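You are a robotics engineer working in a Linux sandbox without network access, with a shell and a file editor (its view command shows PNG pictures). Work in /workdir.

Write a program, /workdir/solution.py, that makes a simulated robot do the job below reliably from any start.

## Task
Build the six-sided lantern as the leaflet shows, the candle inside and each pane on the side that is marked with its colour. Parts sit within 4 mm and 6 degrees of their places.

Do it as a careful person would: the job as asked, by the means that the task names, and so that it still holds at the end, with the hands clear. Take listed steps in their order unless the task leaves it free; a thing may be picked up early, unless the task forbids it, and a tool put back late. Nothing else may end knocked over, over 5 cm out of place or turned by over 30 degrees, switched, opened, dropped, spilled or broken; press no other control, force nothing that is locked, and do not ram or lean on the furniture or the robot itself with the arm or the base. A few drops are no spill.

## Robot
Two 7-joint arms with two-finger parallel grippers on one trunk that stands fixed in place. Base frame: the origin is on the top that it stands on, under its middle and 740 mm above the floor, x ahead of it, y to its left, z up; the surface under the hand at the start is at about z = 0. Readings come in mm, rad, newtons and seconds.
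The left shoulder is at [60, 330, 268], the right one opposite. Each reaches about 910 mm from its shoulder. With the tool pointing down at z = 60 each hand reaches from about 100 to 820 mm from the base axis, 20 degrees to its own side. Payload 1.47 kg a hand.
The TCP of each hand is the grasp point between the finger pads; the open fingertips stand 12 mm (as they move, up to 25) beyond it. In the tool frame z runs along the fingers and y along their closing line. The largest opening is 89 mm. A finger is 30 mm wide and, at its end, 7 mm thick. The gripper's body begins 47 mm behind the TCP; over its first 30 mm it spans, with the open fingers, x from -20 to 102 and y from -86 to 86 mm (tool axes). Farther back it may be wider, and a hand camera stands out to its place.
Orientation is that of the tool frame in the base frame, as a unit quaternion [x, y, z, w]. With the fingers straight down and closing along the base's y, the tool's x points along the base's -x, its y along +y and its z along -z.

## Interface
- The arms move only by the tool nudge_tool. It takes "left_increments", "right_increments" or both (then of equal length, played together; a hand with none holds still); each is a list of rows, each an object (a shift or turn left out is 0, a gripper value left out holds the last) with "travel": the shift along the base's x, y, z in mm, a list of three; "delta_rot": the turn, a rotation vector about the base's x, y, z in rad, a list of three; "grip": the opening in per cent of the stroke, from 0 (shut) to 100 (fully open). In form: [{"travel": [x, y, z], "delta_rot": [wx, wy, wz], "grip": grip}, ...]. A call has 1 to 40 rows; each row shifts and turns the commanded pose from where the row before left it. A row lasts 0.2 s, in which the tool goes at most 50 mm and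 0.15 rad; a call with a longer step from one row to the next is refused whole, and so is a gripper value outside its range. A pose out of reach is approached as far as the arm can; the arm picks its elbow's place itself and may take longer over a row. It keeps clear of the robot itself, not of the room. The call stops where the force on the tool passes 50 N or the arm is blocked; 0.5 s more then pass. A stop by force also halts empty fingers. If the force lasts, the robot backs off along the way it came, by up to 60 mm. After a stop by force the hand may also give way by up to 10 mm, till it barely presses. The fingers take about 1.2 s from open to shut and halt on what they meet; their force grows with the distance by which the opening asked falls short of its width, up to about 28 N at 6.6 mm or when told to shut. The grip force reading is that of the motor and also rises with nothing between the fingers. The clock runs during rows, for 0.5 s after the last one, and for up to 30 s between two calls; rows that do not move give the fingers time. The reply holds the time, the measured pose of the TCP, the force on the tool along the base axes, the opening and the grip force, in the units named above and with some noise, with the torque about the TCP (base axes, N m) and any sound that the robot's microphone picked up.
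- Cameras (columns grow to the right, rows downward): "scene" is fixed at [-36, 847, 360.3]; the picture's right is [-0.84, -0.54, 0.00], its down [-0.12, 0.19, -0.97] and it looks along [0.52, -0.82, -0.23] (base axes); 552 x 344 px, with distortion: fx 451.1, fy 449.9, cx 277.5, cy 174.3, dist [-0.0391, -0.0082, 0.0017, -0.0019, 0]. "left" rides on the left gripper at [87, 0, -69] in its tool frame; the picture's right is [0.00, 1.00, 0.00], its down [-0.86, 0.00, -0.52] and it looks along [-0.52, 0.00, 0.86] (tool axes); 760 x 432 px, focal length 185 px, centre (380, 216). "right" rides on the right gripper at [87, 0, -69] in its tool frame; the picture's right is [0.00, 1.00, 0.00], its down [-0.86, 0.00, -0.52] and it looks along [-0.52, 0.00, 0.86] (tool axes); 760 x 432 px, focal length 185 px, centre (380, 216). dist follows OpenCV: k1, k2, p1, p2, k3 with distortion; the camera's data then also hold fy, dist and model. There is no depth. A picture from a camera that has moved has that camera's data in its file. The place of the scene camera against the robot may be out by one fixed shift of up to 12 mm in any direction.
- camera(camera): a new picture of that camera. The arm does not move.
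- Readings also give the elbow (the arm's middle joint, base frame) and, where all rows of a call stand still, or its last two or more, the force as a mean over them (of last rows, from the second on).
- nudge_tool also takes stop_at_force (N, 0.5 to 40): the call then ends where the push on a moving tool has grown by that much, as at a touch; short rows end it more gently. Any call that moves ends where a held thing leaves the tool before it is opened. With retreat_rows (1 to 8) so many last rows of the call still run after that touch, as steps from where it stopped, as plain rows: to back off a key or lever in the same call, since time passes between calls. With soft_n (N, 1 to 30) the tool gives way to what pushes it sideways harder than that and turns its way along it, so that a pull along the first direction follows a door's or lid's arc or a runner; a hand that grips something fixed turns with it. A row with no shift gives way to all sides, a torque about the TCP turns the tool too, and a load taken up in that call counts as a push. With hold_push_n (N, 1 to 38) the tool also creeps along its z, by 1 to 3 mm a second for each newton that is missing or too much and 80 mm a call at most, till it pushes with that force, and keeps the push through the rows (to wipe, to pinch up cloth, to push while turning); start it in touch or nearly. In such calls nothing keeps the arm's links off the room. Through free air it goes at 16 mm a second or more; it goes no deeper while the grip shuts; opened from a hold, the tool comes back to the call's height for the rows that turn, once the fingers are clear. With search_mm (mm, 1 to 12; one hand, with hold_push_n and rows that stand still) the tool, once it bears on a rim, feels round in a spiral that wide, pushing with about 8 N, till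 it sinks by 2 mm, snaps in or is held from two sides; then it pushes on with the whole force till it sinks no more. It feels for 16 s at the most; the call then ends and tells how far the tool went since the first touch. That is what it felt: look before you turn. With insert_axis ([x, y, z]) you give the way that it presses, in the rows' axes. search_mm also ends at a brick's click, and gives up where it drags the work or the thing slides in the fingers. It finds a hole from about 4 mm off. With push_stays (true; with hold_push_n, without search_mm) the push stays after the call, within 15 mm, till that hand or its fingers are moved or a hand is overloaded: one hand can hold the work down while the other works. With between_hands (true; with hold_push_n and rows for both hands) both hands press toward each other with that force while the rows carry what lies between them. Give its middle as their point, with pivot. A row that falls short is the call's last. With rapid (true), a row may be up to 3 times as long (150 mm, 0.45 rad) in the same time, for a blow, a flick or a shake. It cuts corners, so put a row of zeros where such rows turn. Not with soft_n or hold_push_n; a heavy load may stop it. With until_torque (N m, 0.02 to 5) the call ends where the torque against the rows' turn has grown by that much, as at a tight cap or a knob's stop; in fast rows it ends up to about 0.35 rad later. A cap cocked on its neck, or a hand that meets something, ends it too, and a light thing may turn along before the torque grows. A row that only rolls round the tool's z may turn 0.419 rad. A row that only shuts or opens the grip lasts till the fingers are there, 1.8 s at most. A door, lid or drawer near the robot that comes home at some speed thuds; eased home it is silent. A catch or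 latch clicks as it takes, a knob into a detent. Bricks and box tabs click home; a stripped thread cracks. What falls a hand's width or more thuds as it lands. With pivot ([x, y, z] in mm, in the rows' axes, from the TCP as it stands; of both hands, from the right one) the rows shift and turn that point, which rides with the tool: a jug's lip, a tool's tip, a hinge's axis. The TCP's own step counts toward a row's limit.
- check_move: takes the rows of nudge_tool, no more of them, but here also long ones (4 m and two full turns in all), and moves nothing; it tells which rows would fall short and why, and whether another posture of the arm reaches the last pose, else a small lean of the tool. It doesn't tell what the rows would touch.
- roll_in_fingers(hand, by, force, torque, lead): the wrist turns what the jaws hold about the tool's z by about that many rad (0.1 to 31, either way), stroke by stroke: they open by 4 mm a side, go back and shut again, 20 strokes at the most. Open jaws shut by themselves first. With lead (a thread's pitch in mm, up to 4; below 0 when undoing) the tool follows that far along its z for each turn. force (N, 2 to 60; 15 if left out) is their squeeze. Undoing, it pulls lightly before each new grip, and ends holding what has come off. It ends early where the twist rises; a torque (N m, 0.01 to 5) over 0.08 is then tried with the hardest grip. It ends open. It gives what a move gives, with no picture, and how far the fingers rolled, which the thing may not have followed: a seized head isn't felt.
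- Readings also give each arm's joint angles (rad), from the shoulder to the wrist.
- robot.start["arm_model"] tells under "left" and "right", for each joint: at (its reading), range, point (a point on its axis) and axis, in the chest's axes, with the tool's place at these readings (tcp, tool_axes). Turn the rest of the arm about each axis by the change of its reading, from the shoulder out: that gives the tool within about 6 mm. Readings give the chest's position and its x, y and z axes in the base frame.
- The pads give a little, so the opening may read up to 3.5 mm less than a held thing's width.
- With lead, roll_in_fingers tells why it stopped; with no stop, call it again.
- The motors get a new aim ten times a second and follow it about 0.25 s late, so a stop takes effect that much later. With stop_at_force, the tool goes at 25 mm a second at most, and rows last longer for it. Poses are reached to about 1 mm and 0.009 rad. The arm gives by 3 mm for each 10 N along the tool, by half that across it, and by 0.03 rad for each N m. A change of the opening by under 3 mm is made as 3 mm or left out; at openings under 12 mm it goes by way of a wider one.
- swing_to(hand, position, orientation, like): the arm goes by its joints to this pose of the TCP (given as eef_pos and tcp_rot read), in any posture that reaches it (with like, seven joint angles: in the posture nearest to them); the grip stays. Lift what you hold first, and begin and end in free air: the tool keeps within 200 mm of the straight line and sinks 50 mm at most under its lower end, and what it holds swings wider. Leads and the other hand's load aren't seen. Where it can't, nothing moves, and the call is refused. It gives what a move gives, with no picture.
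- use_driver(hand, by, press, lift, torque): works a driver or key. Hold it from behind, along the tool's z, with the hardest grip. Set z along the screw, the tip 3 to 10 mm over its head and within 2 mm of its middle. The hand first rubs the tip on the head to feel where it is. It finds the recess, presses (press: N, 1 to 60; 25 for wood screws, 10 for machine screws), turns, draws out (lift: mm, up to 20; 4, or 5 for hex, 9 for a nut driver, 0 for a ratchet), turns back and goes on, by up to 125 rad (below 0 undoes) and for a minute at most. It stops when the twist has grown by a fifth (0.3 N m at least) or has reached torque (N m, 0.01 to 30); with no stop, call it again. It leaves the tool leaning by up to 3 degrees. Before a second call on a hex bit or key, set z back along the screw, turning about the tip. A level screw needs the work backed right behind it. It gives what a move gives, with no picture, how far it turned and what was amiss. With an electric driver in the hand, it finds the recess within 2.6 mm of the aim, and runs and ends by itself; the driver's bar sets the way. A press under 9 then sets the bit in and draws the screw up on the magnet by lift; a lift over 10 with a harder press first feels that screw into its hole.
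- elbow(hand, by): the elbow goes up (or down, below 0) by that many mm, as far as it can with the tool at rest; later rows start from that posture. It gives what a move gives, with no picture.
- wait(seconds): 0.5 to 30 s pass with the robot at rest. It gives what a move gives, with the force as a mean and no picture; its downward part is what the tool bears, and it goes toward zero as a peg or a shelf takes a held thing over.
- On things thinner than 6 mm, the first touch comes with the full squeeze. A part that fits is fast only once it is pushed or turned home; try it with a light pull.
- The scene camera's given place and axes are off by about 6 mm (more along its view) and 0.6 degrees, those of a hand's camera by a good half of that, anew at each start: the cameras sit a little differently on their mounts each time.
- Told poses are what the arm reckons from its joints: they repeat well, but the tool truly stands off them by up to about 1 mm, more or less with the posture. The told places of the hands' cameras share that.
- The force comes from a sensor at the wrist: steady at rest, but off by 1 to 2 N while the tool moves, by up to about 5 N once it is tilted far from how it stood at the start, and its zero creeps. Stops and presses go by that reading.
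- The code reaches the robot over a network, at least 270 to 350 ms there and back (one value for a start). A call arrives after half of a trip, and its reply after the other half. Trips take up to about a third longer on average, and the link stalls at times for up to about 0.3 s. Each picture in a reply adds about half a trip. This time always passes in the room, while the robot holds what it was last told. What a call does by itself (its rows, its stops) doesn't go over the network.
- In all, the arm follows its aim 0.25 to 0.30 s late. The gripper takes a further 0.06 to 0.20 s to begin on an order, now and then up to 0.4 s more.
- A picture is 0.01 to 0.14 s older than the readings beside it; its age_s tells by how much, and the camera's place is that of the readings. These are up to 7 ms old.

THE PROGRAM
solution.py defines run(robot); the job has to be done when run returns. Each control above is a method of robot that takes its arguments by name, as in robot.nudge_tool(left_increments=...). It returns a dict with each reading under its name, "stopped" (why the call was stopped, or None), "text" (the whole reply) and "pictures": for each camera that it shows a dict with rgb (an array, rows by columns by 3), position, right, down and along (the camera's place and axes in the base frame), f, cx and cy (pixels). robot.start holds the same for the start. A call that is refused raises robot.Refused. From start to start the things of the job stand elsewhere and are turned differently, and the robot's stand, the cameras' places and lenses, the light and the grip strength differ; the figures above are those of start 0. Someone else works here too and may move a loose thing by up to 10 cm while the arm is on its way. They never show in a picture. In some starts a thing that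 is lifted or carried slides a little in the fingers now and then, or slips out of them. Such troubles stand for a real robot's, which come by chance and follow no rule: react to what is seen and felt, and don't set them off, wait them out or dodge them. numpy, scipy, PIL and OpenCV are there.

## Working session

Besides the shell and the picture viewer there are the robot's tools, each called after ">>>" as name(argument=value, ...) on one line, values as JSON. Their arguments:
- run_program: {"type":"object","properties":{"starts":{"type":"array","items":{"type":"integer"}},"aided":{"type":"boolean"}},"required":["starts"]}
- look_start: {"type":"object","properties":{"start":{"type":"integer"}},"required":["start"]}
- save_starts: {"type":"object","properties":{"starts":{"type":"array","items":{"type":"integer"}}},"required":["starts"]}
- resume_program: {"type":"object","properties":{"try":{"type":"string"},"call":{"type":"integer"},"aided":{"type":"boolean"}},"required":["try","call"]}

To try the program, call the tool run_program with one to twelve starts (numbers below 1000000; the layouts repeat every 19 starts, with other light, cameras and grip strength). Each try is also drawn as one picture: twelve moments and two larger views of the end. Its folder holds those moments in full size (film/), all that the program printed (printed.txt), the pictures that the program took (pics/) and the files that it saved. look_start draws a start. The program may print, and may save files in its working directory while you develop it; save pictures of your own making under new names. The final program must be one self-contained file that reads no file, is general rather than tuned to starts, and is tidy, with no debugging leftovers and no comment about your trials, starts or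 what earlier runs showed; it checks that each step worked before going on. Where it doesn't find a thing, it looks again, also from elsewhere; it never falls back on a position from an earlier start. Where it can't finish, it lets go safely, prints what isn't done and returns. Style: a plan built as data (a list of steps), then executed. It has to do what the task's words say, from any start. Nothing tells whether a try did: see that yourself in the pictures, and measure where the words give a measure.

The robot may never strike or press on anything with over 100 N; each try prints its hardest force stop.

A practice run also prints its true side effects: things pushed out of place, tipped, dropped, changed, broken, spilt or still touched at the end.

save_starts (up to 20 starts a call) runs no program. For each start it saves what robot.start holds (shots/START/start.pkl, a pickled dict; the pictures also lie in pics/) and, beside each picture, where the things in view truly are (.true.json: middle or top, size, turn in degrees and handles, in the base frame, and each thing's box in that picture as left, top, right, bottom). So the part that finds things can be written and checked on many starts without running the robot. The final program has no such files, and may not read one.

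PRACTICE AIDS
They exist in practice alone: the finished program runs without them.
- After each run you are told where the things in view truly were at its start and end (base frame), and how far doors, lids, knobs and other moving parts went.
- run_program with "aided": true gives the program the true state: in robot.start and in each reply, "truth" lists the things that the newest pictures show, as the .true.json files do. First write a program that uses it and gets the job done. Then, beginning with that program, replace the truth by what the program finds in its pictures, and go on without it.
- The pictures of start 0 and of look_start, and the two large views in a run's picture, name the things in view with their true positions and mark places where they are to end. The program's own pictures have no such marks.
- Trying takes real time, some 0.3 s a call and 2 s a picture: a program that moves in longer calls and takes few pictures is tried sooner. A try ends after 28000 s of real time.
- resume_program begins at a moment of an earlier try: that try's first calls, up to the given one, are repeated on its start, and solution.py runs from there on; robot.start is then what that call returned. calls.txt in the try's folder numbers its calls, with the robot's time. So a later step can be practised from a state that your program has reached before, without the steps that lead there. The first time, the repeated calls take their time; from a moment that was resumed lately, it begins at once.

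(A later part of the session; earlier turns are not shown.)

```bash
cd /workdir && cat src/e_hands.py src/f_world.py
```

```text
# ---------------------------------------------------------------- moving

TOOL_DOWN = np.diag([-1.0, 1.0, -1.0, 1.0])
STROKE = 89.0
TRAVEL_HEIGHT = 280.0
MEETING = np.array([420.0, 0.0, 250.0])         # where the hands show and pass things to each other
EXTRA_ROOMS = (0, 60, 300)  # what an elbow may stick out beyond its room, if there is no other way
TRUNK_ROOM = 150.0          # the least distance of an elbow from the trunk's axis
ELBOW_ROOM = 130.0          # what stands beside the robot is unknown, so the elbows stay this close or as they began


class Trouble(Exception):
    """A step did not go as planned."""


class NoWay(Trouble):
    """As things stand, a move cannot even be begun."""


def tool_at(spot, heading, z=None):
    """The tool pointing down at this spot, its camera looking along the heading."""
    return place(spot[0], spot[1], spot[2] if z is None else z, heading) @ TOOL_DOWN


def nodded(angle):
    """Turns the tool about the line along which its fingers close, lifting its camera."""
    return twist([0, 0, 0, 0, angle, 0])


def heading_of(tool):
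    _, _, z, w = Rotation.from_matrix((tool @ TOOL_DOWN)[:3, :3]).as_quat()
    return np.degrees(2 * np.arctan2(z, w))


def raised(at, by):
    return place(z=by) @ at


def at_height(at, z):
    return raised(at, z - at[2, 3])


def blend(a, b, share):
    turn = Rotation.from_matrix(b[:3, :3] @ a[:3, :3].T).as_rotvec()
    return frame(Rotation.from_rotvec(turn * share).as_matrix() @ a[:3, :3], a[:3, 3] + (b[:3, 3] - a[:3, 3]) * share)


def straight(a, b, step=40.0, turn=7.0):
    change = untwist(inverse(a) @ b)
    count = int(max(1, np.ceil(np.linalg.norm(change[:3]) / step), np.ceil(np.linalg.norm(change[3:]) / turn)))
    return [blend(a, b, (k + 1) / count) for k in range(count)]


def rows_along(start, path):
    return [{"travel": (b[:3, 3] - a[:3, 3]).tolist(),
             "delta_rot": Rotation.from_matrix(b[:3, :3] @ a[:3, :3].T).as_rotvec().tolist()}
            for a, b in zip([start] + path, path)]


class Arm:
    """The links of one arm. Like the robot, it follows a path with the least turning of its joints."""

    def __init__(self, model, chest):
        self.zero, self.limits = np.array(model["at"]), np.array(model["range"])
        self.points = np.add(model["point"], chest)
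        self.axes = model["axis"] / np.linalg.norm(model["axis"], axis=1, keepdims=True)
        self.tool = frame(Rotation.from_matrix(np.transpose(model["tool_axes"])).as_matrix(), np.add(model["tcp"], chest))

    def links(self, joints):
        """The tool's place, and a point on each joint's axis with that axis."""
        moved, points, axes = np.eye(4), [], []
        for point, axis, change in zip(self.points, self.axes, joints - self.zero):
            points.append(apply(moved, point))
            axes.append(moved[:3, :3] @ axis)
            turn = cv2.Rodrigues(axis * change)[0]
            moved = moved @ frame(turn, point - turn @ point)
        return moved @ self.tool, np.array(points), np.array(axes)

    def solve(self, joints, goal):
        """The posture near this one that reaches the goal, or None."""
        for _ in range(30):
            tool, points, axes = self.links(joints)
            miss = np.r_[(goal[:3, 3] - tool[:3, 3]) / 1000, cv2.Rodrigues(goal[:3, :3] @ tool[:3, :3].T)[0].ravel()]
            if np.linalg.norm(miss) < 0.001:
                free = (joints > self.limits[:, 0] + 0.05) & (joints < self.limits[:, 1] - 0.05)
                easy = abs(joints[1]) < 1.2 and joints[3] > 0.7 and joints[5] > 0.4     # elbow up, elbow and wrist bent
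                return joints if free.all() and easy and np.hypot(*points[3, :2]) > TRUNK_ROOM else None
            step = np.linalg.pinv(np.vstack([np.cross(axes, tool[:3, 3] - points).T / 1000, axes.T])) @ miss
            joints = joints + step / max(1, abs(step).max() / 0.2)
        return None

    def sticks_out(self, joints):
        """How far the elbow's housing stands out sideways past the shoulder."""
        _, points, axes = self.links(joints)
        outward, hub = np.sign(points[0, 1]), points[3] - 115 * axes[3]
        rim = outward * hub[1] + 45 * np.hypot(axes[3, 0], axes[3, 2])
        return max(rim, outward * points[2, 1] + 60) - abs(points[0, 1])

    def follows(self, joints, path, room):
        """Whether the arm gets along the path from this posture with that much room for its elbow."""
        for goal in path:
            joints = self.solve(joints, goal)
            if joints is None or self.sticks_out(joints) > room:
                return False
        return True


class Hand:
    """One arm with its gripper and camera. Its places are those that its camera reckons with."""

    def __init__(self, robot, name, readings):
        self.robot, self.name, self.readings = robot, name, readings
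        self.side = 1 if name == "left" else -1
        self.arm = Arm(robot.start["arm_model"][name], robot.start["chest position"])
        self.shoulder = self.arm.points[0, :2]
        self.mount = np.eye(4)
        self.offset = np.zeros(3)
        self.part = self.grasp = None                       # the part in the fingers, and how it was picked up
        self.known = self.seemed = self.held = None         # its place in the tool frame: see hold and has_slid
        self.elbow_room = max(ELBOW_ROOM, self.arm.sticks_out(np.array(self.read("joint angles"))))

    def read(self, what):
        return self.readings[f"{self.name}_{what}"]

    @property
    def at(self):
        return frame(Rotation.from_quat(self.read("tcp_rot")).as_matrix(), self.offset + self.read("eef_pos"))

    def aside(self, by=330):
        return tool_at([430, self.side * by, 330], 180)

    def level(self, back):
        """The tool pointing across to the other hand's side, that far back from where it would pass a part."""
        return tool_at(MEETING + [0, self.side * (back - 40), 0], self.side * 90) @ nodded(90)

    def polar(self, at):
        x, y = at[:2, 3] - self.shoulder
        return np.hypot(x, y), np.degrees(np.arctan2(y, x))

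    def wrist(self, at):
        """The wrist's turn from the middle of its range, where the camera looks back at the shoulder."""
        return wrap(heading_of(at) - self.polar(at)[1] - 180)

    def looking_at(self, at, wrist, z):
        """The tool over a place with the wrist turned by that much, so that its camera has a good view of it."""
        heading = self.polar(at)[1] + 180 - self.side * wrist
        return tool_at(at[:3, 3] + 30 * place(yaw=heading)[:3, 0], heading, z)

    def arc(self, a, b, step=40.0, turn=7.5):
        """A path round the shoulder on which the wrist does not pass its stop."""
        ends = np.array([[*self.polar(at), at[2, 3], self.wrist(at)] for at in (a, b)])
        leans = [inverse(tool_at(at[:3, 3], heading_of(at))) @ at for at in (a, b)]
        radius, azimuth, z, wrist = ends[1] - ends[0]
        length = np.linalg.norm([radius, np.radians(azimuth) * ends[:, 0].max(), z])
        angle = np.hypot(azimuth + wrist, np.linalg.norm(untwist(inverse(leans[0]) @ leans[1])[3:]))
        count = int(max(1, np.ceil(length / step), np.ceil(angle / turn)))
        path = []
        for share in (np.arange(count) + 1) / count:
            radius, azimuth, z, wrist = ends[0] + (ends[1] - ends[0]) * share
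            spot = np.r_[self.shoulder + radius * place(yaw=azimuth)[:2, 0], z]
            path.append(tool_at(spot, azimuth + wrist + 180) @ blend(*leans, share))
        return path

    def route(self, a, b, **pace):
        """The path between two places: up if need be, across at a safe height, and down."""
        over_a, over_b = (at_height(at, max(at[2, 3], TRAVEL_HEIGHT)) for at in (a, b))
        return straight(a, over_a, **pace) + self.arc(over_a, over_b, **pace) + straight(over_b, b, **pace)

    def posture(self, path, extra_room=0):
        """Joint angles at the path's beginning from which the arm can follow it with its elbow tucked in, or None."""
        azimuth, wrist = np.radians([self.polar(path[0])[1], self.wrist(path[0])])
        for swivel in (0, 0.4, -0.4, 0.8, -0.8, 1.2, -1.2, 1.6, -1.6):
            seed = np.array([-self.side * azimuth + swivel, 0, -swivel, 1.9, 0, 1.25, self.side * wrist])
            joints = self.arm.solve(seed, path[0])
            if joints is not None and self.arm.follows(joints, path, self.elbow_room + extra_room):
                return joints
        return None

    def swing(self, path, joints=None):
        """Brings the hand up, and over to the high place where a path begins, in a posture that suits that path."""
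        goal = path[0]
        for extra_room in EXTRA_ROOMS:
            joints = self.posture(path, extra_room) if joints is None else joints
        if joints is None:
            raise Trouble(f"the {self.name} arm does not reach there")
        self.rise()
        try:
            reply = self.robot.swing_to(hand=self.name, position=goal[:3, 3].tolist(), like=joints.tolist(),
                                        orientation=Rotation.from_matrix(goal[:3, :3]).as_quat().tolist())
        except self.robot.Refused as refusal:
            raise Trouble(f"the {self.name} arm cannot swing there ({refusal})")
        self.readings.update(reply)
        if reply["stopped"]:
            raise Trouble(f"the {self.name} arm did not get there ({reply['stopped']})")

    def send(self, rows, opening=None, **options):
        """Plays the rows, and returns why they were stopped, if they were."""
        if opening is not None:
            rows = [dict(row, grip=float(np.clip(100 * opening / STROKE, 0, 100))) for row in rows]
        for first in range(0, len(rows), 40):
            reply = self.robot.nudge_tool(**{f"{self.name}_increments": rows[first:first + 40]}, **options)
            self.readings.update(reply)
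            if reply["stopped"]:
                return reply["stopped"]
        return None

    def follow(self, path, opening=None):
        stopped = self.send(rows_along(self.at, path) + [{"travel": [0, 0, 0]}] * 2, opening)
        miss = untwist(inverse(path[-1]) @ self.at)
        if stopped or np.linalg.norm(miss[:3]) > 15 or np.linalg.norm(miss[3:]) > 4:
            raise Trouble(f"the {self.name} arm did not get there ({stopped or 'out of reach'})")

    def manages(self, path, extra_room):
        return self.arm.follows(np.array(self.read("joint angles")), path, self.elbow_room + extra_room + 15)

    def travel(self, goal):
        """Goes to the goal by a safe way, changing the arm's posture if that keeps the elbow tucked in."""
        path = self.arc(self.at, goal, 25) if gap(self.at, goal) < 25 else self.route(self.at, goal)
        high, over = (at_height(at, max(at[2, 3], TRAVEL_HEIGHT + 50)) for at in (self.at, goal))
        for extra_room in EXTRA_ROOMS:
            if self.manages(path, extra_room):
                return self.follow(path)
            joints = self.posture([over] + straight(over, goal), extra_room)
            if joints is not None:
                self.glide(high)
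                self.swing([over], joints)
                return self.glide(goal)
        raise Trouble(f"the {self.name} arm cannot get there with this grip")

    def rise(self, step=40.0):
        if self.at[2, 3] < TRAVEL_HEIGHT - 10:
            self.glide(at_height(self.at, TRAVEL_HEIGHT), step=step)

    def glide(self, goal, opening=None, step=25.0):
        self.follow(straight(self.at, goal, step), opening)

    def settle(self, goal, within=0.3):
        """Comes to the goal as closely as the joints allow."""
        for attempt in range(5):
            miss = untwist(inverse(self.at) @ goal)
            if np.linalg.norm(miss[:2]) < within + 0.04 * attempt and abs(miss[2]) < 1 and abs(miss[3:]).max() < 0.35:
                return
            self.glide(goal, step=12)
        if np.linalg.norm(self.at[:3, 3] - goal[:3, 3]) > 3:
            raise Trouble(f"the {self.name} arm is held back")

    def shift(self, by, step, opening=None, **options):
        """A straight move from the commanded place, which leaves a sideways press as it is."""
        count = int(max(1, np.ceil(np.linalg.norm(by) / step)))
        return self.send([{"travel": (np.array(by, float) / count).tolist()}] * count, opening, **options)

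    def feel(self, by, step, force, **options):
        """Shifts by that much or till it touches, and tells whether it touched."""
        return self.shift(by, step, stop_at_force=force, **options) is not None

    def feel_down(self, by, step, force, **options):
        return by > 0.2 and self.feel([0, 0, -by], step, force, **options)

    def lower(self, goal, guarded):
        """Comes down to the goal, feeling its way over the last stretch; tells whether it got there untouched."""
        self.glide(raised(goal, np.clip(self.at[2, 3] - goal[2, 3], 0, guarded)))
        return not self.feel_down(self.at[2, 3] - goal[2, 3], 5, 5)

    def push_home(self, goal, depth):
        """Pushes the part down into a seat that deep, yielding sideways at its mouth.

        Returns how far it stays short of the goal, or None if it meets nothing.
        """
        def short():
            return self.at[2, 3] - goal[2, 3]
        touched = (self.feel_down(short() - max(depth - 20, -7), 1.5, 10, soft_n=1)
                   or self.feel_down(short() - 8, 4, 8) or self.feel_down(short() + 7, 1.5, 8))
        return short() if touched else None

    def withdraw(self):
        """Takes a level hand back from the meeting place and aside."""
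        if lean_of(self.at) > 70:
            self.glide(self.level(130))
            path = self.arc(self.at, self.aside())
            if self.manages(path, 0):
                self.follow(path)
            else:
                self.swing(path[-1:])

    def can_follow(self, path):
        reply = self.robot.check_move(**{f"{self.name}_increments": rows_along(self.at, path)})
        return f"{self.name} hand would fall short" not in reply

    def grip(self, opening):
        self.send([{}], opening)

    def close_on(self, goal, out, grasp):
        """Feels its way in to a grip and closes, or else backs out. Across a part it first finds what that lies on."""
        growth, self.grasp = finger_length(grasp.width) - finger_length(grasp.opening), grasp
        touched = self.feel(goal[:3, 3] - self.at[:3, 3] - (growth + 5) * grasp.across * out, 5 - 2 * grasp.across, 5)
        if not touched or grasp.across and (self.at[:3, 3] - goal[:3, 3]) @ out < 4:
            if grasp.across:
                self.shift(growth * out, 3)
            else:
                self.settle(goal)
            self.grip(0)
            if self.holds():
                return True
            self.grip(grasp.opening)
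        self.shift(60 * out, 10)
        return False

    def holds(self):
        return abs(self.read("opening") - self.grasp.width) < min(4, self.grasp.width / 2)

    def let_go(self):
        self.part.left_at, self.part = self.at, None
< truncated lines 314-528 >
....mean(0)) for seat in seats]
        trials = [fill_blob(views, maps, kind.rough, *start) for start in product([*spots, *blobs(views, maps, part.left_at)], (2, 150))]
        most, found = max(votes for _, votes in trials), []
        for at, votes in trials:
            if votes > 0:
                best = best_views(views, kind.rough, at, others)
                found.append((fit_loose(best, kind, at, others), best, 0.2 * votes / most))

        def worth(one):
            return worth_of(*one[:2], part, others) + one[2]

        found = [(best_nearby(*one[:2], part, others), *one[1:]) for one in sorted(found, key=worth)[-2:]]
        best = max(found, key=worth, default=None)
        if best and worth(best) > least_worth and best[0].share > 0.6:
            self.note_stray(part, best[1], best[0].at)
        return part.thing is self.ground

    def note_stray(self, part, views, at):
        part.views, points, others = views, part.kind.rough.filling, self.shape(without=part)
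        at = levelled(views, part.kind.rough, at, others)
        if part.kind.name == "post" and lean_of(at) < 60:
            at = turned_by_grooves(views, at, others)
        lifted = [raised(at, by) for by in np.arange(0, 6, 0.5)]
        sunk = [-min(others.clearance(apply(at, points)).min(), apply(at, points)[:, 2].min(), 0) for at in lifted]
        part.move_to(self.ground, lifted[np.argmin(sunk + 0.1 * np.arange(len(sunk)))])

    def track_stray(self, view, part):
        """Brings a stray part's place up to date with one more view, and tells whether that shows it."""
        views, others = part.views[-5:] + [view], self.shape(without=part)
        at = fit_loose(views, part.kind, part.at, others, reaches=(2.5, 1.5, 1, 1)).at
        self.note_stray(part, views, at)
        return fit([view], part.kind.rough, at, others, np.ones(6), reaches=(1.5, 1)).share > 0.4

    def read_grooves(self, view):
        """A post stands in its slot either way round; the notches in its top tell which."""
        for post in self.parts:
            if post.kind.name == "post" and post.thing is post.home.thing:
                if view.shows(apply(post.at, np.vstack(NOTCHES)), Shape(), self.shape(without=post)).all():
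                    post.evidence += notch_contrast(view, post.at)
                if post.evidence < 0:
                    post.local, post.evidence = post.local @ place(yaw=180), -post.evidence
                    post.home = post.home._replace(local=post.home.local @ place(yaw=180))

    def read_colours(self, views):
        """Reads the colours of the plinth's marks and of the panes, and tells whether they are all clear."""
        panes = self.spare("pane")
        marks = [apply(self.plinth.at @ place(yaw=60 * k + 30), MARK) for k in range(6)]
        self.marks = two_of_each(np.array([colour_votes(views, MARK_TONES, points, self.shape(without=self.plinth))
                                           for points in marks]))
        colours = two_of_each(np.array([colour_votes(views, COLOURS, apply(pane.at, PANE_FACE), self.shape(without=pane))
                                        for pane in panes]))
        if not (self.marks and colours):
            return False
        for k, (pane, colour) in enumerate(zip(panes, colours)):
            pane.colour = colour
            self.plinth.body.patch(MARK_TONES[COLOURS.index(self.marks[k])], apply(place(yaw=60 * k + 30), MARK))
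        return True


# ---------------------------------------------------------------- choosing a grip

# In the part's frame: the tool's place and the direction from which it comes. A grip serves to "seat" the part, to
# "pass" it to the other hand, or only to "move" it to where there is more room.
Grip = namedtuple("Grip", "tool out across purpose width opening cost")
Way = namedtuple("Way", "hand part grip seat joints path")
CAMERA_HOUSING = block(np.linspace(62, 106, 5), np.linspace(-24, 24, 5), np.linspace(-150, -56, 9))
TILTS = {0: 0, -10: 25, -20: 60, -30: 110, -36: 170, 10: 40, 20: 80}
WRIST_RANGE = 140.0
OTHER_SHOULDER_ROOM = 235.0
LEAFLET_FOOT = 480.0        # the leaflet stands at least this far ahead


def grips_from_above(part):
    kind, up = part.kind, np.array([0, 0, 1])
    for (turn, turn_cost), (tilt, tilt_cost) in product(kind.turns.items(), TILTS.items()):
        tool = tool_at([0, 0, kind.grip], turn) @ nodded(tilt)
        yield Grip(tool, up, False, "seat", kind.width, kind.opening, turn_cost + tilt_cost)
        for shift in (0, 7, -7, 14, -14, 21, -21) if kind.name == "pane" and part.thing.name == "table" else ():
            yield Grip(place(shift, 0, 16) @ tool, up, False, "move", kind.width, 14, 400 + 3 * abs(shift) + tilt_cost)


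def grips_from_across(part):
    """Grips on a part that lies, with the fingertips no deeper than what it lies on."""
    kind = part.kind
    for reverse, height, tilt, play in product((False, True), kind.lying_grips, (0, 20, 40, -20), (18, 9)):
        end = end_for_end(np.eye(4), kind.rough.corners[:, 2].max()) if reverse else np.eye(4)
        passes = tilt == 0 and height <= kind.low_grip and (kind.name == "pane" or not reverse)
        cost = 300 + 300 * (not passes) + abs(height - kind.low_grip) + 2 * abs(tilt) + 8 * (18 - play)
        (x, y, _), up = (part.at @ end)[2, :3], part.at[2, :3]
        for turn in np.degrees(np.arctan2(y, x)) + np.arange(-30, 31, 15) if kind.rolls else range(0, 360, 90):
            depth, width, _ = np.ptp(apply(place(yaw=-turn), kind.rough.corners), axis=0)
            tips = [depth / 2 - min(depth, 35) + 16 * abs(np.sin(np.radians(tilt))), 0, height + 12 * np.sign(tilt)]
            tool = end @ place(yaw=turn) @ tool_at(tips, 0) @ nodded(90 + tilt) @ place(z=-finger_length(width))
            out = unit(up - up @ tool[:3, 1] * tool[:3, 1])
            yield Grip(tool, out, True, "pass" if passes else "move", width, width + play, cost)


@cache
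def whole_hand(opening):
    return gripper_shape(opening).solid(CAMERA_HOUSING)


def room_for(hand_shape, tool, obstacles):
    """How near the hand at that place comes to these points; below 0 where they are inside it."""
    points = apply(inverse(tool), obstacles)
    points = points[(points[:, 2] < 45) & (np.linalg.norm(points, axis=1) < 220)]
    return hand_shape.clearance(points).min(initial=99)


def crowding(hand_shape, tool, obstacles):
    """The cost of coming nearer to the obstacles than is comfortable."""
    room = room_for(hand_shape, tool, obstacles)
    return 40 * max(0.0, 8 - room) + 120 * max(0.0, -1 - room)


def kit_points(table, part):
    """Points on all the kit but this part."""
    shape = table.shape(without=part)
    others = [other for other in table.parts if other.thing and other is not part]
    return np.vstack([shape.edges[::2, 0], shape.corners] + [apply(other.at, other.kind.rough.filling) for other in others])


def robot_points(hands):
    """Points on the robot's columns."""
    columns = [(*hand.shoulder, 70) for hand in hands] + [(0, 0, 45)]
    return np.vstack([ring(radius, z) + [x, y, 0] for x, y, radius in columns for z in range(10, 340, 25)])


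def room_points(table, part, hands):
    """Points on the robot, on a hand that holds the part out, and on the leaflet behind the kit."""
    points = [robot_points(hands)] + [apply(hand.at, CAMERA_HOUSING) for hand in hands if hand.part]
    for at, reach in ((part.at, 100 if part.kind.name == "roof" else 55), (table.plinth.at, 105)):
        wall = block([max(at[0, 3] + reach, LEAFLET_FOOT)], at[1, 3] + np.arange(-150, 151, 20), range(0, 260, 20))
        points.append(wall + np.outer(wall[:, 2], [0.5, 0, 0]))
    return np.vstack(points)


def is_blocked(hand_shape, tool, kit, solids):
    """Whether the hand at that place would be in the table or in the kit."""
    corners = apply(tool, hand_shape.corners)
    return min(corners[:, 2].min(), solids.clearance(corners).min(), room_for(hand_shape, tool, kit)) < -1.5


def grips_by_cost(table, part, seats, hands):
    """All the ways to get the part from where it is to one of the seats, the most comfortable first."""
    astray, kit, solids = part.thing is table.ground, kit_points(table, part), table.shape(without=part)
    obstacles = np.vstack([kit, room_points(table, part, hands)])
    turned = [seat._replace(local=seat.local @ place(yaw=yaw)) for seat in seats for yaw in range(0, 360, part.kind.period)]
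    found = []
    for grip in [*grips_from_above(part), *(grips_from_across(part) if astray else ())]:
        start, hand_shape = part.at @ grip.tool, whole_hand(round(grip.opening) - 3)
        if min(-start[2, 2], part.at[2, :3] @ grip.out) < 0.55:
            continue
        stages = [(hand_shape, 2), (whole_hand(round(grip.width)), 2), (hand_shape, 20), (hand_shape, 45)]
        if astray and any(is_blocked(shape, backed_off(part, grip, by), kit, solids) for shape, by in stages):
            continue
        start_cost = grip.cost + crowding(hand_shape, start, obstacles) + lean_of(start) * (1 + 2 * astray)
        start_cost += 150 * sum(abs(untwist(inverse(start) @ at)).max() < 8 for at in part.missed_at)
        for hand, other in (hands, hands[::-1]):
            if grip.purpose != "seat":
                seat, end = None, hand.level(0) if grip.purpose == "pass" else at_height(start, TRAVEL_HEIGHT)
                shoulder_room = max(hand.polar(seat.thing.at @ seat.local)[0] for seat in seats)
            else:
                seat = min(turned, key=lambda seat: abs(hand.wrist(seat.thing.at @ seat.local @ grip.tool)))
                end = seat.thing.at @ seat.local @ grip.tool
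                shoulder_room = other.polar(end)[0]
            wrist = max(abs(hand.wrist(at)) for at in (start, end))
            awkward = wrist > WRIST_RANGE or min(shoulder_room, other.polar(start)[0]) < OTHER_SHOULDER_ROOM
            if not hand.part and (astray or not awkward):
                reach = max(hand.polar(start)[0] - other.polar(start)[0], 0) + 0.2 * hand.polar(end)[0]
                cost = start_cost + crowding(hand_shape, end, obstacles) + 0.5 * wrist + reach + 400 * awkward
                found.append((cost, hand, grip, seat, end))
    return sorted(found, key=lambda way: way[0])


def backed_off(part, grip, by):
    """The tool's place that far from the grip, on the line along which it comes."""
    return part.at @ place(*by * grip.out) @ grip.tool


def ways(table, part, seats, hands):
    """Yields the grips that an arm can carry through, with a liking for those which keep its elbow tucked in."""
    trials = sorted(product(grips_by_cost(table, part, seats, hands), EXTRA_ROOMS), key=lambda one: one[0][0] + 2 * one[1])
    for (cost, hand, grip, seat, end), extra_room in trials[:400]:
        near = backed_off(part, grip, 75)
        over = at_height(near, max(TRAVEL_HEIGHT, near[2, 3] + 30))
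        path = [over] + straight(over, near, 60) + [backed_off(part, grip, 0), near, over]
        path += hand.route(over, end, step=70, turn=25)
        joints = hand.posture(path, extra_room) if cost < 2500 else None
        if joints is not None:
            yield Way(hand, part, grip, seat, joints, path)


def clear_places(table, hand, hands):
    """Places for the tool at which the part that it holds rests on the table, the roomiest first."""
    x, _, z = hand.held[:3, 2]
    nod = nodded(wrap(np.degrees(np.arctan2(z, x)) + 90 * (not hand.grasp.across), 180))
    load = np.vstack([apply(hand.held, hand.part.kind.rough.filling[::4]), whole_hand(round(hand.grasp.opening)).corners])
    obstacles, found = cKDTree(np.vstack([kit_points(table, hand.part), robot_points(hands)])[:, :2]), []
    for radius, azimuth, wrist in product(range(240, 560, 20), range(-40, 80, 5), range(-90, 91, 30)):
        spot = hand.shoulder + radius * place(yaw=-hand.side * azimuth)[:2, 0]
        tool = tool_at(spot, 180 + wrist - hand.side * azimuth, 0) @ nod
        points = apply(tool, load)
        if 170 < points[:, 0].min() and points[:, 0].max() < LEAFLET_FOOT:
            room = min(obstacles.query(points[:, :2])[0].min(), 45)
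            found.append((0.02 * gap(tool, hand.at) + 0.03 * abs(wrist) - room, raised(tool, -points[:, 2].min())))
    return [tool for _, tool in sorted(found, key=lambda one: one[0])]


def level_room(points, obstacles):
    """How much room these points have on average, seen from above."""
    return np.minimum(cKDTree(obstacles[:, :2]).query(points[:, :2])[0], 45).mean()


def shoves(table, part, hands):
    """Yields ways to shove a part that cannot be gripped to where it has more room, the most promising first."""
    body, solids, kit = apply(part.at, part.kind.rough.filling), table.shape(without=part), kit_points(table, part)
    obstacles, middle = np.vstack([kit, room_points(table, part, hands)]), body.mean(0)
    finger, found = whole_hand(0), []
    least = min(solids.clearance(body).min(), 0) - 2
    stances = [raised(tool_at([0, 0, 0], turn) @ nodded(tilt) @ place(z=-finger_length(0)), 16 * abs(np.sin(np.radians(tilt))))
               for turn, tilt in product(range(0, 360, 90), (0, -25, 25, 45))]
    for bearing, length in product(range(0, 360, 15), (45, 75, 110)):
        along = place(yaw=bearing)[:3, 0]
        if any(solids.clearance(body + by * along).min() < least for by in range(15, length + 1, 15)):
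            continue
        gain = level_room(body + length * along, obstacles) - 0.05 * length
        if not (WORK_AREA[0] + 90 < middle[:2] + length * along[:2]).all():
            continue
        for tip, aside in product({1, DECK + 3, max(1, middle[2] - 10)}, (0, -12, 12)):
            track = place(*middle[:2], tip, bearing) @ place(y=aside)
            ahead = apply(inverse(track), body)
            ahead = ahead[(abs(ahead[:, 1]) < 10) & (ahead[:, 2] > 1)]
            for stance in stances if len(ahead) else ():
                start = track @ place(ahead[:, 0].min() - 26) @ stance
                tried = sum(gap(start, at) < 20 for at in part.missed_at)
                cost = 0.1 * abs(aside) + 0.03 * abs(tip - middle[2]) + 0.15 * lean_of(start) + 30 * tried
                found.append((cost - gain, start, along, length))
    for _, start, along, length in sorted(found, key=lambda one: one[0]):
        line = [frame(start[:3, :3], start[:3, 3] + by * along) for by in np.linspace(0, length + 15, 6)]
        meets = min(room_for(finger, at, body) for at in line[1:4]) < -0.5 < room_for(finger, start, body) - 3
        if meets and not any(is_blocked(finger, at, obstacles, solids) for at in line + [raised(start, 40)]):
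            path = [at_height(line[0], TRAVEL_HEIGHT), *line, at_height(line[-1], TRAVEL_HEIGHT)]
            for hand in sorted(hands, key=lambda hand: abs(hand.polar(start)[0] - 380)):
                joints = hand.posture(path) if abs(hand.wrist(start)) < WRIST_RANGE else None
                if joints is not None:
                    yield Way(hand, part, None, None, joints, path)
```

```bash
cd /workdir && cat src/g_job.py
```

```text
# ---------------------------------------------------------------- the job

# The leaflet's steps: which part goes in, its possible places on the plinth, and how far it sinks in there.
Step = namedtuple("Step", "kind colour seats depth")
PLAN = [Step("candle", None, [place(z=RECESS_FLOOR)], DECK - RECESS_FLOOR),
        *[Step("post", None, SOCKETS, TENON)] * 6,
        *[Step("pane", colour, SIDES, POST_TOP - DECK) for colour in 2 * COLOURS],
        Step("roof", None, [place(z=POST_TOP - ROOF_SKIRT)], ROOF_SKIRT)]
MOVES = 30                  # the most that are spent on one step

# Where the hands go to look over the table: x, y, z and heading. The further rounds serve if something is missing.
LOOK_OUTS = [[(460, -260, 330, 190), (450, 180, 330, 180), (420, 450, 330, 200), (450, -50, 330, 180)],
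             [(300, -200, 300, 150), (330, 300, 300, 240), (480, 330, 300, 120), (330, 60, 300, 200)],
             [(450, -150, 300, 260), (450, 80, 300, 100), (300, 450, 300, 150), (280, -50, 300, 230)]]
PASSING_LOOKS = [(50, 110), (110, 0), (0, 0)]                                # the wrist's turn and the way aside
CALIBRATION_LOOKS = [(100, 280), (100, 170), (0, 170), (-100, 170)]         # the wrist's turn and the height


class Builder:
    def __init__(self, robot):
        readings = dict(robot.start)
        self.hands = Hand(robot, "left", readings), Hand(robot, "right", readings)
        self.table = Table()

    def other(self, hand):
        return self.hands[hand is self.hands[0]]

    def make_room(self, hand, path):
        """Takes the other hand out of the way of this one's path, unless it is holding a part out."""
        other = self.other(hand)
        aside = np.clip(260 + max(other.side * at[1, 3] for at in path), 0, 460)
        if other.side * other.at[1, 3] < aside - 15 and not other.part:
            other.swing([other.aside(max(aside, 330))])

    def bring(self, hand, path, joints=None):
        """Swings an empty hand to the beginning of a path."""
        self.make_room(hand, path)
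        hand.swing(path, joints)

    def look_over(self, look_outs):
        """Views from these places, each with the hand that took it."""
        views = []
        for x, y, z, heading in look_outs:
            hand = self.hands[y < 0]
            self.bring(hand, [tool_at([x, y, z], heading)])
            views.append((hand, hand.look()))
        return views

    def look_round(self, spot):
        """Views of a spot from three sides, as far as the nearer hand gets there."""
        hand, views = min(self.hands, key=lambda hand: abs(hand.polar(spot)[0] - 380)), []
        for wrist in (100, 0, -100):
            try:
                self.bring(hand, [hand.looking_at(spot, wrist, TRAVEL_HEIGHT)])
                views.append(hand.look())
            except Trouble:
                continue
        return views

    def survey(self):
        """Finds the kit, calibrates both cameras on the plinth, and reads the colours."""
        table, seen, calibrated = self.table, [], False
        for look_outs in LOOK_OUTS:
            seen += self.look_over(look_outs)
            if not calibrated:
                found = table.search([view for _, view in seen], table.plinth, calibrated=False)
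                if not found:
                    continue
                table.plinth.at, calibrated = at_height(found.at, 0), True
                seen += [(hand, view) for hand in self.hands[::-1] for view in self.calibrate(hand)]
                for hand, view in seen:
                    view.mount = hand.mount
            views = [view for _, view in seen]
            for thing in table.things:
                if thing.at is None:
                    found = table.search(views, thing)
                    thing.at = found and found.at
            if all(thing.at is not None for thing in table.things) and table.read_colours(views):
                for view in views:
                    table.read_grooves(view)
                return
        missing = [thing.name for thing in table.things if thing.at is None]
        raise Trouble(f"not found: {', '.join(missing)}" if missing else "the colours cannot be told apart")

    def calibrate(self, hand):
        """Works out how the hand's camera sits on its mount from views round the plinth, and returns these."""
        plinth = self.table.plinth
        for _ in range(3):
            self.bring(hand, [hand.looking_at(plinth.at, *look) for look in CALIBRATION_LOOKS])
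            sightings = []
            for look in CALIBRATION_LOOKS:
                hand.follow(hand.arc(hand.at, hand.looking_at(plinth.at, *look)))
                view = hand.look()
                found = self.table.search([view], plinth, near=True, calibrated=False)
                if found:
                    plinth.at = at_height(found.at, 0)
                    sightings.append((view, found.at))
            found = len(sightings) > 2 and fit_mount(sightings, plinth.body)
            if found and found.share > 0.7:
                hand.mount, plinth.at = sightings[0][0].mount, found.at
                return [view for view, _ in sightings]
        raise Trouble(f"the {hand.name} camera gives no clear view of the plinth")

    def watch(self, hand, thing, wary=True):
        """Takes a look that brings the held part's place and the thing's up to date, and tells whether all is well.

        If either has moved much, the hand leaves its place to find out how.
        """
        view = hand.look()
        if hand.part and hand.has_slid(view, self.table.shape()) and wary:
            self.inspect(hand)
            return False
        load = Shape().add(hand.part.kind.shape, hand.held) if hand.part else Shape()
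        if thing and not self.table.track(view, thing, load):
            self.find_again(hand, thing)
            return False
        if not hand.part:
            self.table.read_grooves(view)
        return True

    def find_again(self, hand, thing):
        """Looks for a thing that is no longer where it was, from above and from both sides."""
        hand.rise()
        above, views = hand.at, []
        for aside in (0, 110, -110):
            try:
                hand.travel(place(y=hand.side * aside) @ above)
            except Trouble:
                continue
            views.append(hand.look())
            found = self.table.search(views, thing, near=True)
            if found:
                thing.at = found.at
                return
        raise Trouble(f"the {thing.name} is out of sight")

    def inspect(self, hand):
        """Shows the held part to the other hand's camera, which sees from the side how it sits between the pads."""
        other, part = self.other(hand), hand.part
        spot = MEETING + [0, hand.side * 55, 60]
        hand.travel(place(*spot, 180 - heading_of(hand.at)) @ frame(hand.at[:3, :3], np.zeros(3)))
        path = [other.aside()] + other.arc(other.aside(), other.level(130))
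        other.swing(path)
        other.follow(path)
        views = [hand.look(), other.look()]
        other.withdraw()
        if not hand.holds():
            raise Trouble("it slipped out of the fingers")
        held = fit_from_two_sides(views, part, hand.known)
        if held is not None:
            hand.hold(held, fit_in_hand(views[0], part, held, self.table.shape()))

    def approach(self, options):
        """Brings a hand to the beginning of the first of these ways that is open, and returns that way."""
        for way in islice(options, 8):
            with suppress(Trouble):
                self.bring(way.hand, way.path, way.joints)
                if way.hand.can_follow(way.path):
                    return way
        raise NoWay("no hand gets at it")

    def take(self, way):
        """Picks the part up, unless a closer look calls for another way; tells whether it did."""
        hand, part, grip, planned = way.hand, way.part, way.grip, way.part.at
        for back in (max(200 - (planned @ grip.tool)[2, 3], 75) if lean_of(planned) < 15 else 75, 50):
            hand.glide(backed_off(part, grip, back), grip.opening)
            if part.thing is not self.table.ground:
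                if not self.watch(hand, part.thing):
                    return False
            elif not self.table.track_stray(hand.look(), part):
                raise Trouble("it is not where it was seen")
            if abs(untwist(inverse(planned) @ part.at)).max() > 15:
                hand.rise()
                return False
        goal, out = backed_off(part, grip, 0), part.at[:3, :3] @ grip.out
        hand.settle(backed_off(part, grip, 45), within=1.0)
        if not hand.close_on(goal, out, grip):
            part.missed_at.append(goal)
            raise Trouble("the fingers did not get hold of it")
        miss = (inverse(hand.at) @ goal)[:3, 3]
        hand.part, part.in_doubt = part, True
        hand.hold(place(miss[0], 0, miss[2]) @ inverse(grip.tool))
        part.move_to(None)
        if self.other(hand).part:
            self.other(hand).let_go()
            self.other(hand).withdraw()
        stopped = hand.shift(25 * out, 5)
        if stopped:
            raise Trouble(stopped)
        hand.rise(step=15)
        return True

    def pass_over(self, giver, seats):
        """Holds a part upright that was picked up lying, and takes it by its top with the other hand."""
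        taker, part, table = self.other(giver), giver.part, self.table
        self.make_room(giver, [giver.level(0)])
        giver.travel(giver.level(130))
        giver.glide(giver.level(0))
        spot, views = (giver.at @ giver.held), [giver.look()]
        looks = [place(y=taker.side * aside) @ taker.looking_at(spot, wrist, MEETING[2] + 190) for wrist, aside in PASSING_LOOKS]
        self.bring(taker, looks)
        for look in looks:
            taker.follow(taker.arc(taker.at, look))
            views.append(taker.look())
        held = fit_from_two_sides(views, part, giver.held) if giver.holds() else None
        if held is None:
            raise Trouble("it is not seen in the fingers")
        giver.hold(held)
        at, table.ground.body = views[0].tool @ held, views[0].gripper
        with suppress(NoWay):
            table.note_stray(part, views, end_for_end(at, PANE_HEIGHT) if part.colour and at[2, 2] < 0 else at)
            for _ in range(3):
                way = self.approach(way for way in ways(table, part, seats, self.hands) if way.seat)
                if self.take(way):
                    table.ground.body = Shape()
                    return way
        raise Trouble("the other hand cannot take it")

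    def offer(self, hand, seat, along, across, turn):
        """One try to push the held part into its seat, a little off the place that is seen; tells if it went in."""
        hides_seat = hand.part.kind.name == "roof"

        def goal():
            at = seat.thing.at @ seat.local @ place(yaw=turn) @ inverse(hand.held)
            return frame(np.eye(3), place(yaw=heading_of(at))[:3, :2] @ [along, across]) @ at

        def stand_point():
            radius, azimuth = hand.polar(goal())
            about_shoulder = place(*hand.shoulder, yaw=hand.side * np.degrees(120 * hides_seat / radius))
            return at_height(about_shoulder @ inverse(place(*hand.shoulder)) @ goal(), TRAVEL_HEIGHT)

        for wary in (True, True, False, False):
            hand.travel(stand_point())
            if not self.watch(hand, seat.thing, wary):
                continue
            hand.travel(at_height(goal(), TRAVEL_HEIGHT))
            if not hand.lower(raised(goal(), seat.depth + 10), 25):
                self.inspect(hand)
            elif self.watch(hand, None if hides_seat else seat.thing, wary):
                break
        else:
            raise Trouble("it cannot be lined up with its place")
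        hand.settle(raised(goal(), seat.depth + 10))
        near_enough = np.clip(seat.depth / 3, 4, 7)
        short = hand.push_home(goal(), seat.depth)
        if short is not None and near_enough < short < seat.depth - 5:
            short = hand.push_home(goal(), seat.depth)
        if not hand.holds():
            raise Trouble("it slipped out of the fingers")
        if short is not None and short < near_enough:
            return True
        hand.shift([0, 0, max(10, goal()[2, 3] + seat.depth + 10 - hand.at[2, 3])], 4)
        return False

    def put(self, hand, seat):
        """Puts the held part into a seat and lets go of it."""
        part = hand.part
        for count, offset in enumerate(2 * part.kind.tries[:1] + part.kind.tries):
            if count % 5 == 2:
                self.inspect(hand)
            if self.offer(hand, seat, *offset):
                hand.let_go()
                part.move_to(seat.thing, seat.local)
                hand.shift([0, 0, 60], 10)
                return
        raise Trouble("it does not go into its place")

    def confirm(self, hand, part):
        """Looks at a part that has been let go of, from up to three sides, till it is seen to sit in its place."""
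        spot, heading, inward = hand.at[:3, 3], heading_of(hand.at), -np.sign(hand.wrist(hand.at))
        for turn in (60, 100, 140):
            hand.travel(tool_at(spot, heading + inward * turn))
            view = hand.look()
            if self.table.track(view, part.thing, Shape()) and self.table.sits([view], part):
                part.fitted = True
                return
        raise Trouble("it is not seen to sit in its place")

    def lay_down(self, hand):
        """Sets the held part down on the table where it has most room."""
        for goal in clear_places(self.table, hand, self.hands)[:100:10]:
            with suppress(Trouble):
                self.make_room(hand, [goal])
                hand.travel(raised(goal, 50))
                break
        if hand.holds():
            hand.feel_down(hand.at[2, 3], 4, 4)
        hand.let_go()

    def free_hands(self):
        """Leaves both hands empty, upright and above the kit. A held part goes back to its holder if it can."""
        self.table.ground.body = Shape()
        for hand in sorted(self.hands, key=lambda hand: hand.part is not None):
            if hand.part:
                hand.part.move_to(None)
            if hand.part and hand.holds() and not hand.grasp.across:
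                with suppress(Trouble):
                    self.make_room(hand, [hand.part.home.thing.at])
                    self.put(hand, hand.part.home)
            if hand.part and hand.holds():
                self.lay_down(hand)
            elif hand.part:
                hand.let_go()
            hand.withdraw()
            hand.rise(step=15)

    def look_for(self, part, seats):
        """Finds out where a part is after a mishap: back in its holder, in one of its seats, or astray."""
        self.free_hands()
        spot = part.left_at = part.middle if part.thing else part.left_at
        seats = [part.home] + [seat for seat in seats if gap(spot, seat.thing.at @ seat.local) < 40]
        views = self.look_round(spot)
        if not (views and self.table.find_seated(views, part, seats)):
            for look_outs, least_worth in zip(LOOK_OUTS, (1.0, 0.9, 0.8)):
                views += [view for _, view in self.look_over(look_outs)]
                if self.table.find_seated(views, part, seats) or self.table.find_stray(views, part, seats, least_worth):
                    break
        part.in_doubt = False

    def fetch(self, part, seats):
        """Takes a part to one of the seats, or at least out of a tight spot."""
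        way = self.approach(ways(self.table, part, seats, self.hands))
        if self.take(way):
            way = self.pass_over(way.hand, seats) if way.grip.purpose == "pass" else way
            if way.seat:
                self.put(way.hand, way.seat)
                self.confirm(way.hand, part)

    def shove(self, part):
        """Shoves a stray part gently with shut fingers to where it has more room."""
        way = self.approach(shoves(self.table, part, self.hands))
        hand, start, end = way.hand, way.path[1], way.path[-2]
        part.in_doubt = True
        part.missed_at.append(start)
        hand.glide(at_height(start, 170), opening=0)
        hand.settle(at_height(start, 165), within=1.0)
        if hand.feel_down(hand.at[2, 3] - start[2, 3] + 3, 4, 4):
            hand.shift([0, 0, 1], 1)
        along = end[:3, 3] - start[:3, 3]
        hand.feel(along, 4, 4)
        hand.shift(-6 * unit(along), 3)

    def moves(self, part, step, turn):
        """Yields what may be done next with a part, each with its rank.

        The steps take their turns, but a part gone astray comes first. If it is hemmed in on its holder, the others
        there do.
        """
        seats, astray = self.table.free_seats(step), part.thing is self.table.ground
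        if part.in_doubt or astray or not part.thing:
            yield (-1 if part.in_doubt else 4,), part, partial(self.look_for, part, seats)
        if part.thing:
            nearness = min(hand.polar(part.at)[0] for hand in self.hands)
            yield (0 if astray else 2, turn, part.failures, nearness), part, partial(self.fetch, part, seats)
        if astray:
            yield (3 if gap(part.middle, part.home.thing.at) < 80 else 1,), part, partial(self.shove, part)

    def make_move(self, moves):
        """Makes the best of the moves for which there is a way, and returns the part that it concerned."""
        for _, part, act in sorted(moves, key=lambda move: move[0]):
            try:
                act()
            except NoWay:
                continue
            except Trouble as trouble:
                print(f"{name_of(part.colour, part.kind.name)}: {trouble}")
                part.in_doubt = True
            return part
        raise Trouble("no hand gets at the next part")

    def advance(self, steps):
        """Works at these steps till one is done, and returns it."""
        step_of = {part: step for step in steps[::-1] for part in self.table.spare(step.kind, step.colour)}
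        for _ in range(MOVES):
            part = self.make_move(move for part, step in step_of.items() for move in self.moves(part, step, steps.index(step)))
            if part.fitted:
                return step_of[part]
            part.failures += 1
        raise Trouble(f"no {steps[0].kind} can be got into its place")

    def stand_clear(self):
        """Lets go of what is still held, and takes both hands up and aside."""
        for act in (self.free_hands, *(partial(hand.swing, [hand.aside()]) for hand in self.hands)):
            try:
                act()
            except (Trouble, self.hands[0].robot.Refused) as trouble:
                print(trouble)


def name_of(colour, kind):
    return f"{colour} {kind}" if colour else kind


def run(robot):
    builder, to_do = Builder(robot), list(PLAN)
    try:
        builder.survey()
        while to_do:
            to_do.remove(builder.advance([step for step in to_do if step.kind == to_do[0].kind]))
    except (Trouble, robot.Refused) as trouble:
        print(f"Stopped: {trouble}.")
    builder.stand_clear()
    left = ", ".join(name_of(step.colour, step.kind) for step in to_do)
    print(f"Not done: {left}." if to_do else "The lantern is built.")
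```

```bash
cd /workdir && sed -n 305,334p src/e_hands.py; sed -n 1,205p src/f_world.py
```

```text
            self.grip(grasp.opening)
        self.shift(60 * out, 10)
        return False

    def holds(self):
        return abs(self.read("opening") - self.grasp.width) < min(4, self.grasp.width / 2)

    def let_go(self):
        self.part.left_at, self.part = self.at, None
        self.grip(self.grasp.opening)

    def look(self):
        view = View(self.robot.camera(camera=self.name)["pictures"][self.name], self.mount, self.read("opening"))
        self.offset = view.tool[:3, 3] - self.read("eef_pos")
        return view

    def hold(self, held, seemed=None):
        """Notes the part's place in the tool frame, and where the hand's own camera then makes it out to be."""
        self.known = self.held = held
        self.seemed = held if seemed is None else seemed

    def has_slid(self, view, others):
        """Whether the part has moved in the fingers by more than their own camera can follow."""
        if not self.holds():
            raise Trouble("it slipped out of the fingers")
        seems = fit_in_hand(view, self.part, self.known, others)
        if seems is None or np.linalg.norm(seems[:3, 3] - self.seemed[:3, 3]) > 4:
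            return True
        self.held = seems @ inverse(self.seemed) @ self.known
        return False


# ---------------------------------------------------------------- what stands on the table

@dataclass
class Kind:
    name: str
    shape: Shape            # as it is seen from close by
    standing: Shape         # as it is seen on a plinth or holder
    rough: Shape            # as it is seen when it may lie anyhow
    tone: str
    rolls: bool
    period: int             # the turn after which it is the same again
    grip: float             # the TCP's height above its foot
    width: float            # what the jaws close on
    opening: float          # the jaws' gap on the way in
    turns: dict             # the headings that the hand may have against it, each with its cost
    tries: list             # the shifts along and across the hand, and the turns, with which it is offered to its seat
    lying_grips: range      # how far from its foot it may be picked up when it lies
    low_grip: float         # up to where such a grip leaves room for the other hand


ANY_TURN = dict.fromkeys(range(0, 360, 15), 0)
GROOVE_IN_SIGHT = {60: 0, 90: 0, 30: 10, -60: 0, -90: 0, -30: 10}
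POST_TURNS = {**GROOVE_IN_SIGHT, **dict.fromkeys((0, 120, 150, 180, -150, -120), 60)}


def both_ways(*offsets):
    return [(0, 0, 0)] + [tuple(sign * value for value in offset) for offset in offsets for sign in (1, -1)]


SHIFTS = both_ways((1.2, 0, 0), (0, 1.2, 0), (2.5, 0, 0), (0, 2.5, 0), (4, 0, 0))
TWISTS = both_ways((0, 0, 4), (2.5, 0, 0), (0, 0, 8), (2.5, 0, 4), (2.5, 0, -4), (0, 0, 12), (0, 2, 0), (5, 0, 0))
KINDS = {kind.name: kind for kind in (
    Kind("candle", CANDLE, CANDLE, CANDLE, "pale", rolls=True, period=45, grip=42, width=38, opening=62,
         turns=ANY_TURN, tries=SHIFTS, lying_grips=range(0, 45, 11), low_grip=0),
    Kind("post", POST, standing_post_shape(), round_post_shape(), "brass", rolls=True, period=360, grip=107, width=18,
         opening=36, turns=POST_TURNS, tries=TWISTS, lying_grips=range(11, 122, 11), low_grip=55),
    Kind("pane", PANE, loose_pane_shape(), PANE, "glass", rolls=False, period=180, grip=90, width=4, opening=22,
         turns={0: 0, 180: 0}, tries=SHIFTS, lying_grips=range(11, 100, 11), low_grip=44),
    Kind("roof", ROOF, ROOF, ROOF, "brass", rolls=False, period=60, grip=95, width=20.4, opening=45,
         turns=ANY_TURN, tries=SHIFTS, lying_grips=range(0), low_grip=0))}

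# A place for a part on a thing, and how far the part sinks into it.
Seat = namedtuple("Seat", "thing local depth")


class Part:
    """A part of the kit. It lies at its local place on a thing, or is on its way."""

    def __init__(self, kind, home):
        self.kind, self.home = KINDS[kind], home
        self.colour, self.thing, self.local = None, None, None
        self.fitted, self.in_doubt, self.failures, self.evidence = False, False, 0, 0.0
        self.left_at, self.missed_at = None, []         # where a hand last had it, and where grips on it failed
        self.views = []                                 # those that show it, if it has gone astray
        self.move_to(home.thing, home.local)

    def move_to(self, thing, local=None):
        if self.thing:
            self.thing.parts.remove(self)
        self.thing, self.local = thing, local
        if thing:
            thing.parts.append(self)

    @property
    def at(self):
        return self.thing.at @ self.local

    @property
    def middle(self):
        return self.at @ place(*self.kind.rough.filling.mean(0))

    @property
    def tone(self):
        return self.colour or self.kind.tone


class Thing:
    """What stands on the table as one: a plinth or holder with the parts in it, or a part by itself."""

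    def __init__(self, name, body, period):
        self.name, self.body, self.period = name, body, period
        self.at, self.parts = None, []
        self.freedom = np.array([1, 1, 0, 0, 0, period > 0], float)
        self.least_share = 0.6 if period else 0.45

    def shape(self, without=None):
        shape = Shape().add(self.body, np.eye(4))
        for part in self.parts:
            if part is not without:
                shape.add(part.kind.standing, part.local)
        return shape


class Table:
    def __init__(self):
        self.plinth = Thing("plinth", plinth_shape(), 60)
        self.ground = Thing("table", Shape(), 0)            # bears the parts that have gone astray
        self.ground.at = np.eye(4)
        self.things, self.parts, self.marks = [self.plinth], [], None
        for thing, kind, slots, depth in ((Thing("roof", Shape(), 60), "roof", [np.eye(4)], 0),
                                          (Thing("post holder", POST_HOLDER, 180), "post", POST_SLOTS, TENON),
                                          (Thing("pane holder", PANE_HOLDER, 180), "pane", PANE_SLOTS, 16),
                                          (Thing("candle", Shape(), 0), "candle", [np.eye(4)], 0)):
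            self.things.append(thing)
            self.parts += [Part(kind, Seat(thing, slot, depth)) for slot in slots]

    def shape(self, without=None):
        """All that has been found, in the base frame, but for one thing or part."""
        shape = Shape()
        for thing in self.things + [self.ground]:
            if thing.at is not None and thing is not without:
                shape.add(thing.shape(without), thing.at)
        return shape

    def spare(self, kind, colour=None):
        """The parts of that kind and colour which are not yet in the lantern."""
        return [part for part in self.parts if not part.fitted and part.kind.name == kind and colour in (None, part.colour)]

    def free_seats(self, step):
        """The step's seats that are still empty; of the sides, the one with its mark next to the last part."""
        fitted = [part for part in self.plinth.parts if part.fitted]
        places = [at for k, at in enumerate(step.seats) if not step.colour or self.marks[k] == step.colour]
        places = [at for at in places if all(part.kind.name != step.kind or gap(part.local, at) > 5 for part in fitted)]
        if step.colour:
            places = [min(places, key=lambda at: gap(at, fitted[-1].local))]
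        return [Seat(self.plinth, at, step.depth) for at in places]

    def search(self, views, thing, near=False, calibrated=True):
        """The best fit of a thing to the views, anywhere or near its last place; None if none is good.

        Before the cameras are calibrated it is fitted to one view only, in which it may seem to float or be sunk.
        """
        shape, others = thing.shape(), self.shape(without=thing)
        area, yaws = WORK_AREA, np.arange(0, max(thing.period, 5), 5)
        if near:
            area = thing.at[:2, 3] + np.array([[-140], [140]])
            yaws = yaw_of(thing.at) + (np.arange(-45, 46, 5) if thing.period else yaws)
        found = []
        for at in likely_places(views, shape, area, yaws):
            best = best_views(views, shape, at, others, 2 if calibrated else 1)
            at = snap(best, shape, [at], others, 8 * thing.freedom)
            if calibrated:
                one = fit(best, shape, at, others, 20 * thing.freedom)
            else:
                one = fit(best, shape, at, others, ON_TABLE + [0, 0, 10, 0, 0, 0], reaches=(4, 2.5, 1.5, 1, 1))
            if one.share > thing.least_share + 0.05 and one.count >= 30:
                found.append((one.share + colour_match(best, shape, one.at, others), one))
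        return max(found, key=lambda pair: pair[0])[1] if found else None

    def track(self, view, thing, load):
        """Brings a thing's place up to date from one view, and tells whether it was seen."""
        shape, others = thing.shape(), self.shape(without=thing).add(load, view.tool)
        found = fit([view], shape, snap([view], shape, [thing.at], others, 7 * thing.freedom, toll=2), others,
                    4 * thing.freedom)
        if found.share > thing.least_share and found.count >= 15:
            thing.at = found.at
        return thing.at is found.at or not shape.solids

    def locate(self, views, part, guesses):
        """The best fit of a single part to the views, near one of these places; the earlier ones are likelier."""
        shape, others = part.kind.shape, self.shape(without=part)
        freedom = np.array([1, 1, 3, 2, 2, 2 * (part.kind.name != "candle")])
        fits = [fit(views, shape, snap(views, shape, [at], others, [0, 0, 2, 0, 0, 0]), others, freedom) for at in guesses]
        return fits[np.argmax([found.share - 0.02 * k for k, found in enumerate(fits)])]

    def sits(self, views, part):
        """Whether the views show the part down in its seat."""
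        found = self.locate(views, part, [raised(part.at, z) for z in range(0, 17, 4)])
        miss = untwist(inverse(part.at) @ found.at)
        if part.colour and colour_votes(views, [part.colour], apply(part.at, PANE_FACE), self.shape(without=part)) < 0.4:
            return False
        return found.share > 0.6 and np.linalg.norm(miss[:3]) < 3.5 and np.linalg.norm(miss[3:]) < 5

    def find_seated(self, views, part, seats):
        """Tells whether the views show a part in one of these seats, and notes that."""
        for seat in seats:
            part.move_to(seat.thing, seat.local)
            found, before = self.search(views, seat.thing, near=seat.depth > 0), seat.thing.at
            seat.thing.at = found.at if found else before
            if self.sits(best_views(views, part.kind.shape, part.at, self.shape(without=part), 3), part):
                part.fitted = seat.thing is self.plinth
                return True
            seat.thing.at = seat.thing.at if seat.depth else before
        part.move_to(None)
        return False

    def find_stray(self, views, part, seats, least_worth):
        """Tells whether the views show a part anywhere and anyhow, perhaps askew in a seat, and notes that."""
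        kind, others = part.kind, self.shape(without=part)
        known = [other for other in self.parts if other.thing and other is not part]
        maps = [unexplained(view, part, known) for view in views]
        spots = [apply(seat.thing.at @ seat.local, kind.rough.corners.mean(0)) for seat in seats]
        trials = [fill_blob(views, maps, kind.rough, *start) for start in product([*spots, *blobs(views, maps, part.left_at)], (2, 150))]
        most, found = max(votes for _, votes in trials), []
        for at, votes in trials:
            if votes > 0:
                best = best_views(views, kind.rough, at, others)
                found.append((fit_loose(best, kind, at, others), best, 0.2 * votes / most))

        def worth(one):
            return worth_of(*one[:2], part, others) + one[2]

        found = [(best_nearby(*one[:2], part, others), *one[1:]) for one in sorted(found, key=worth)[-2:]]
```

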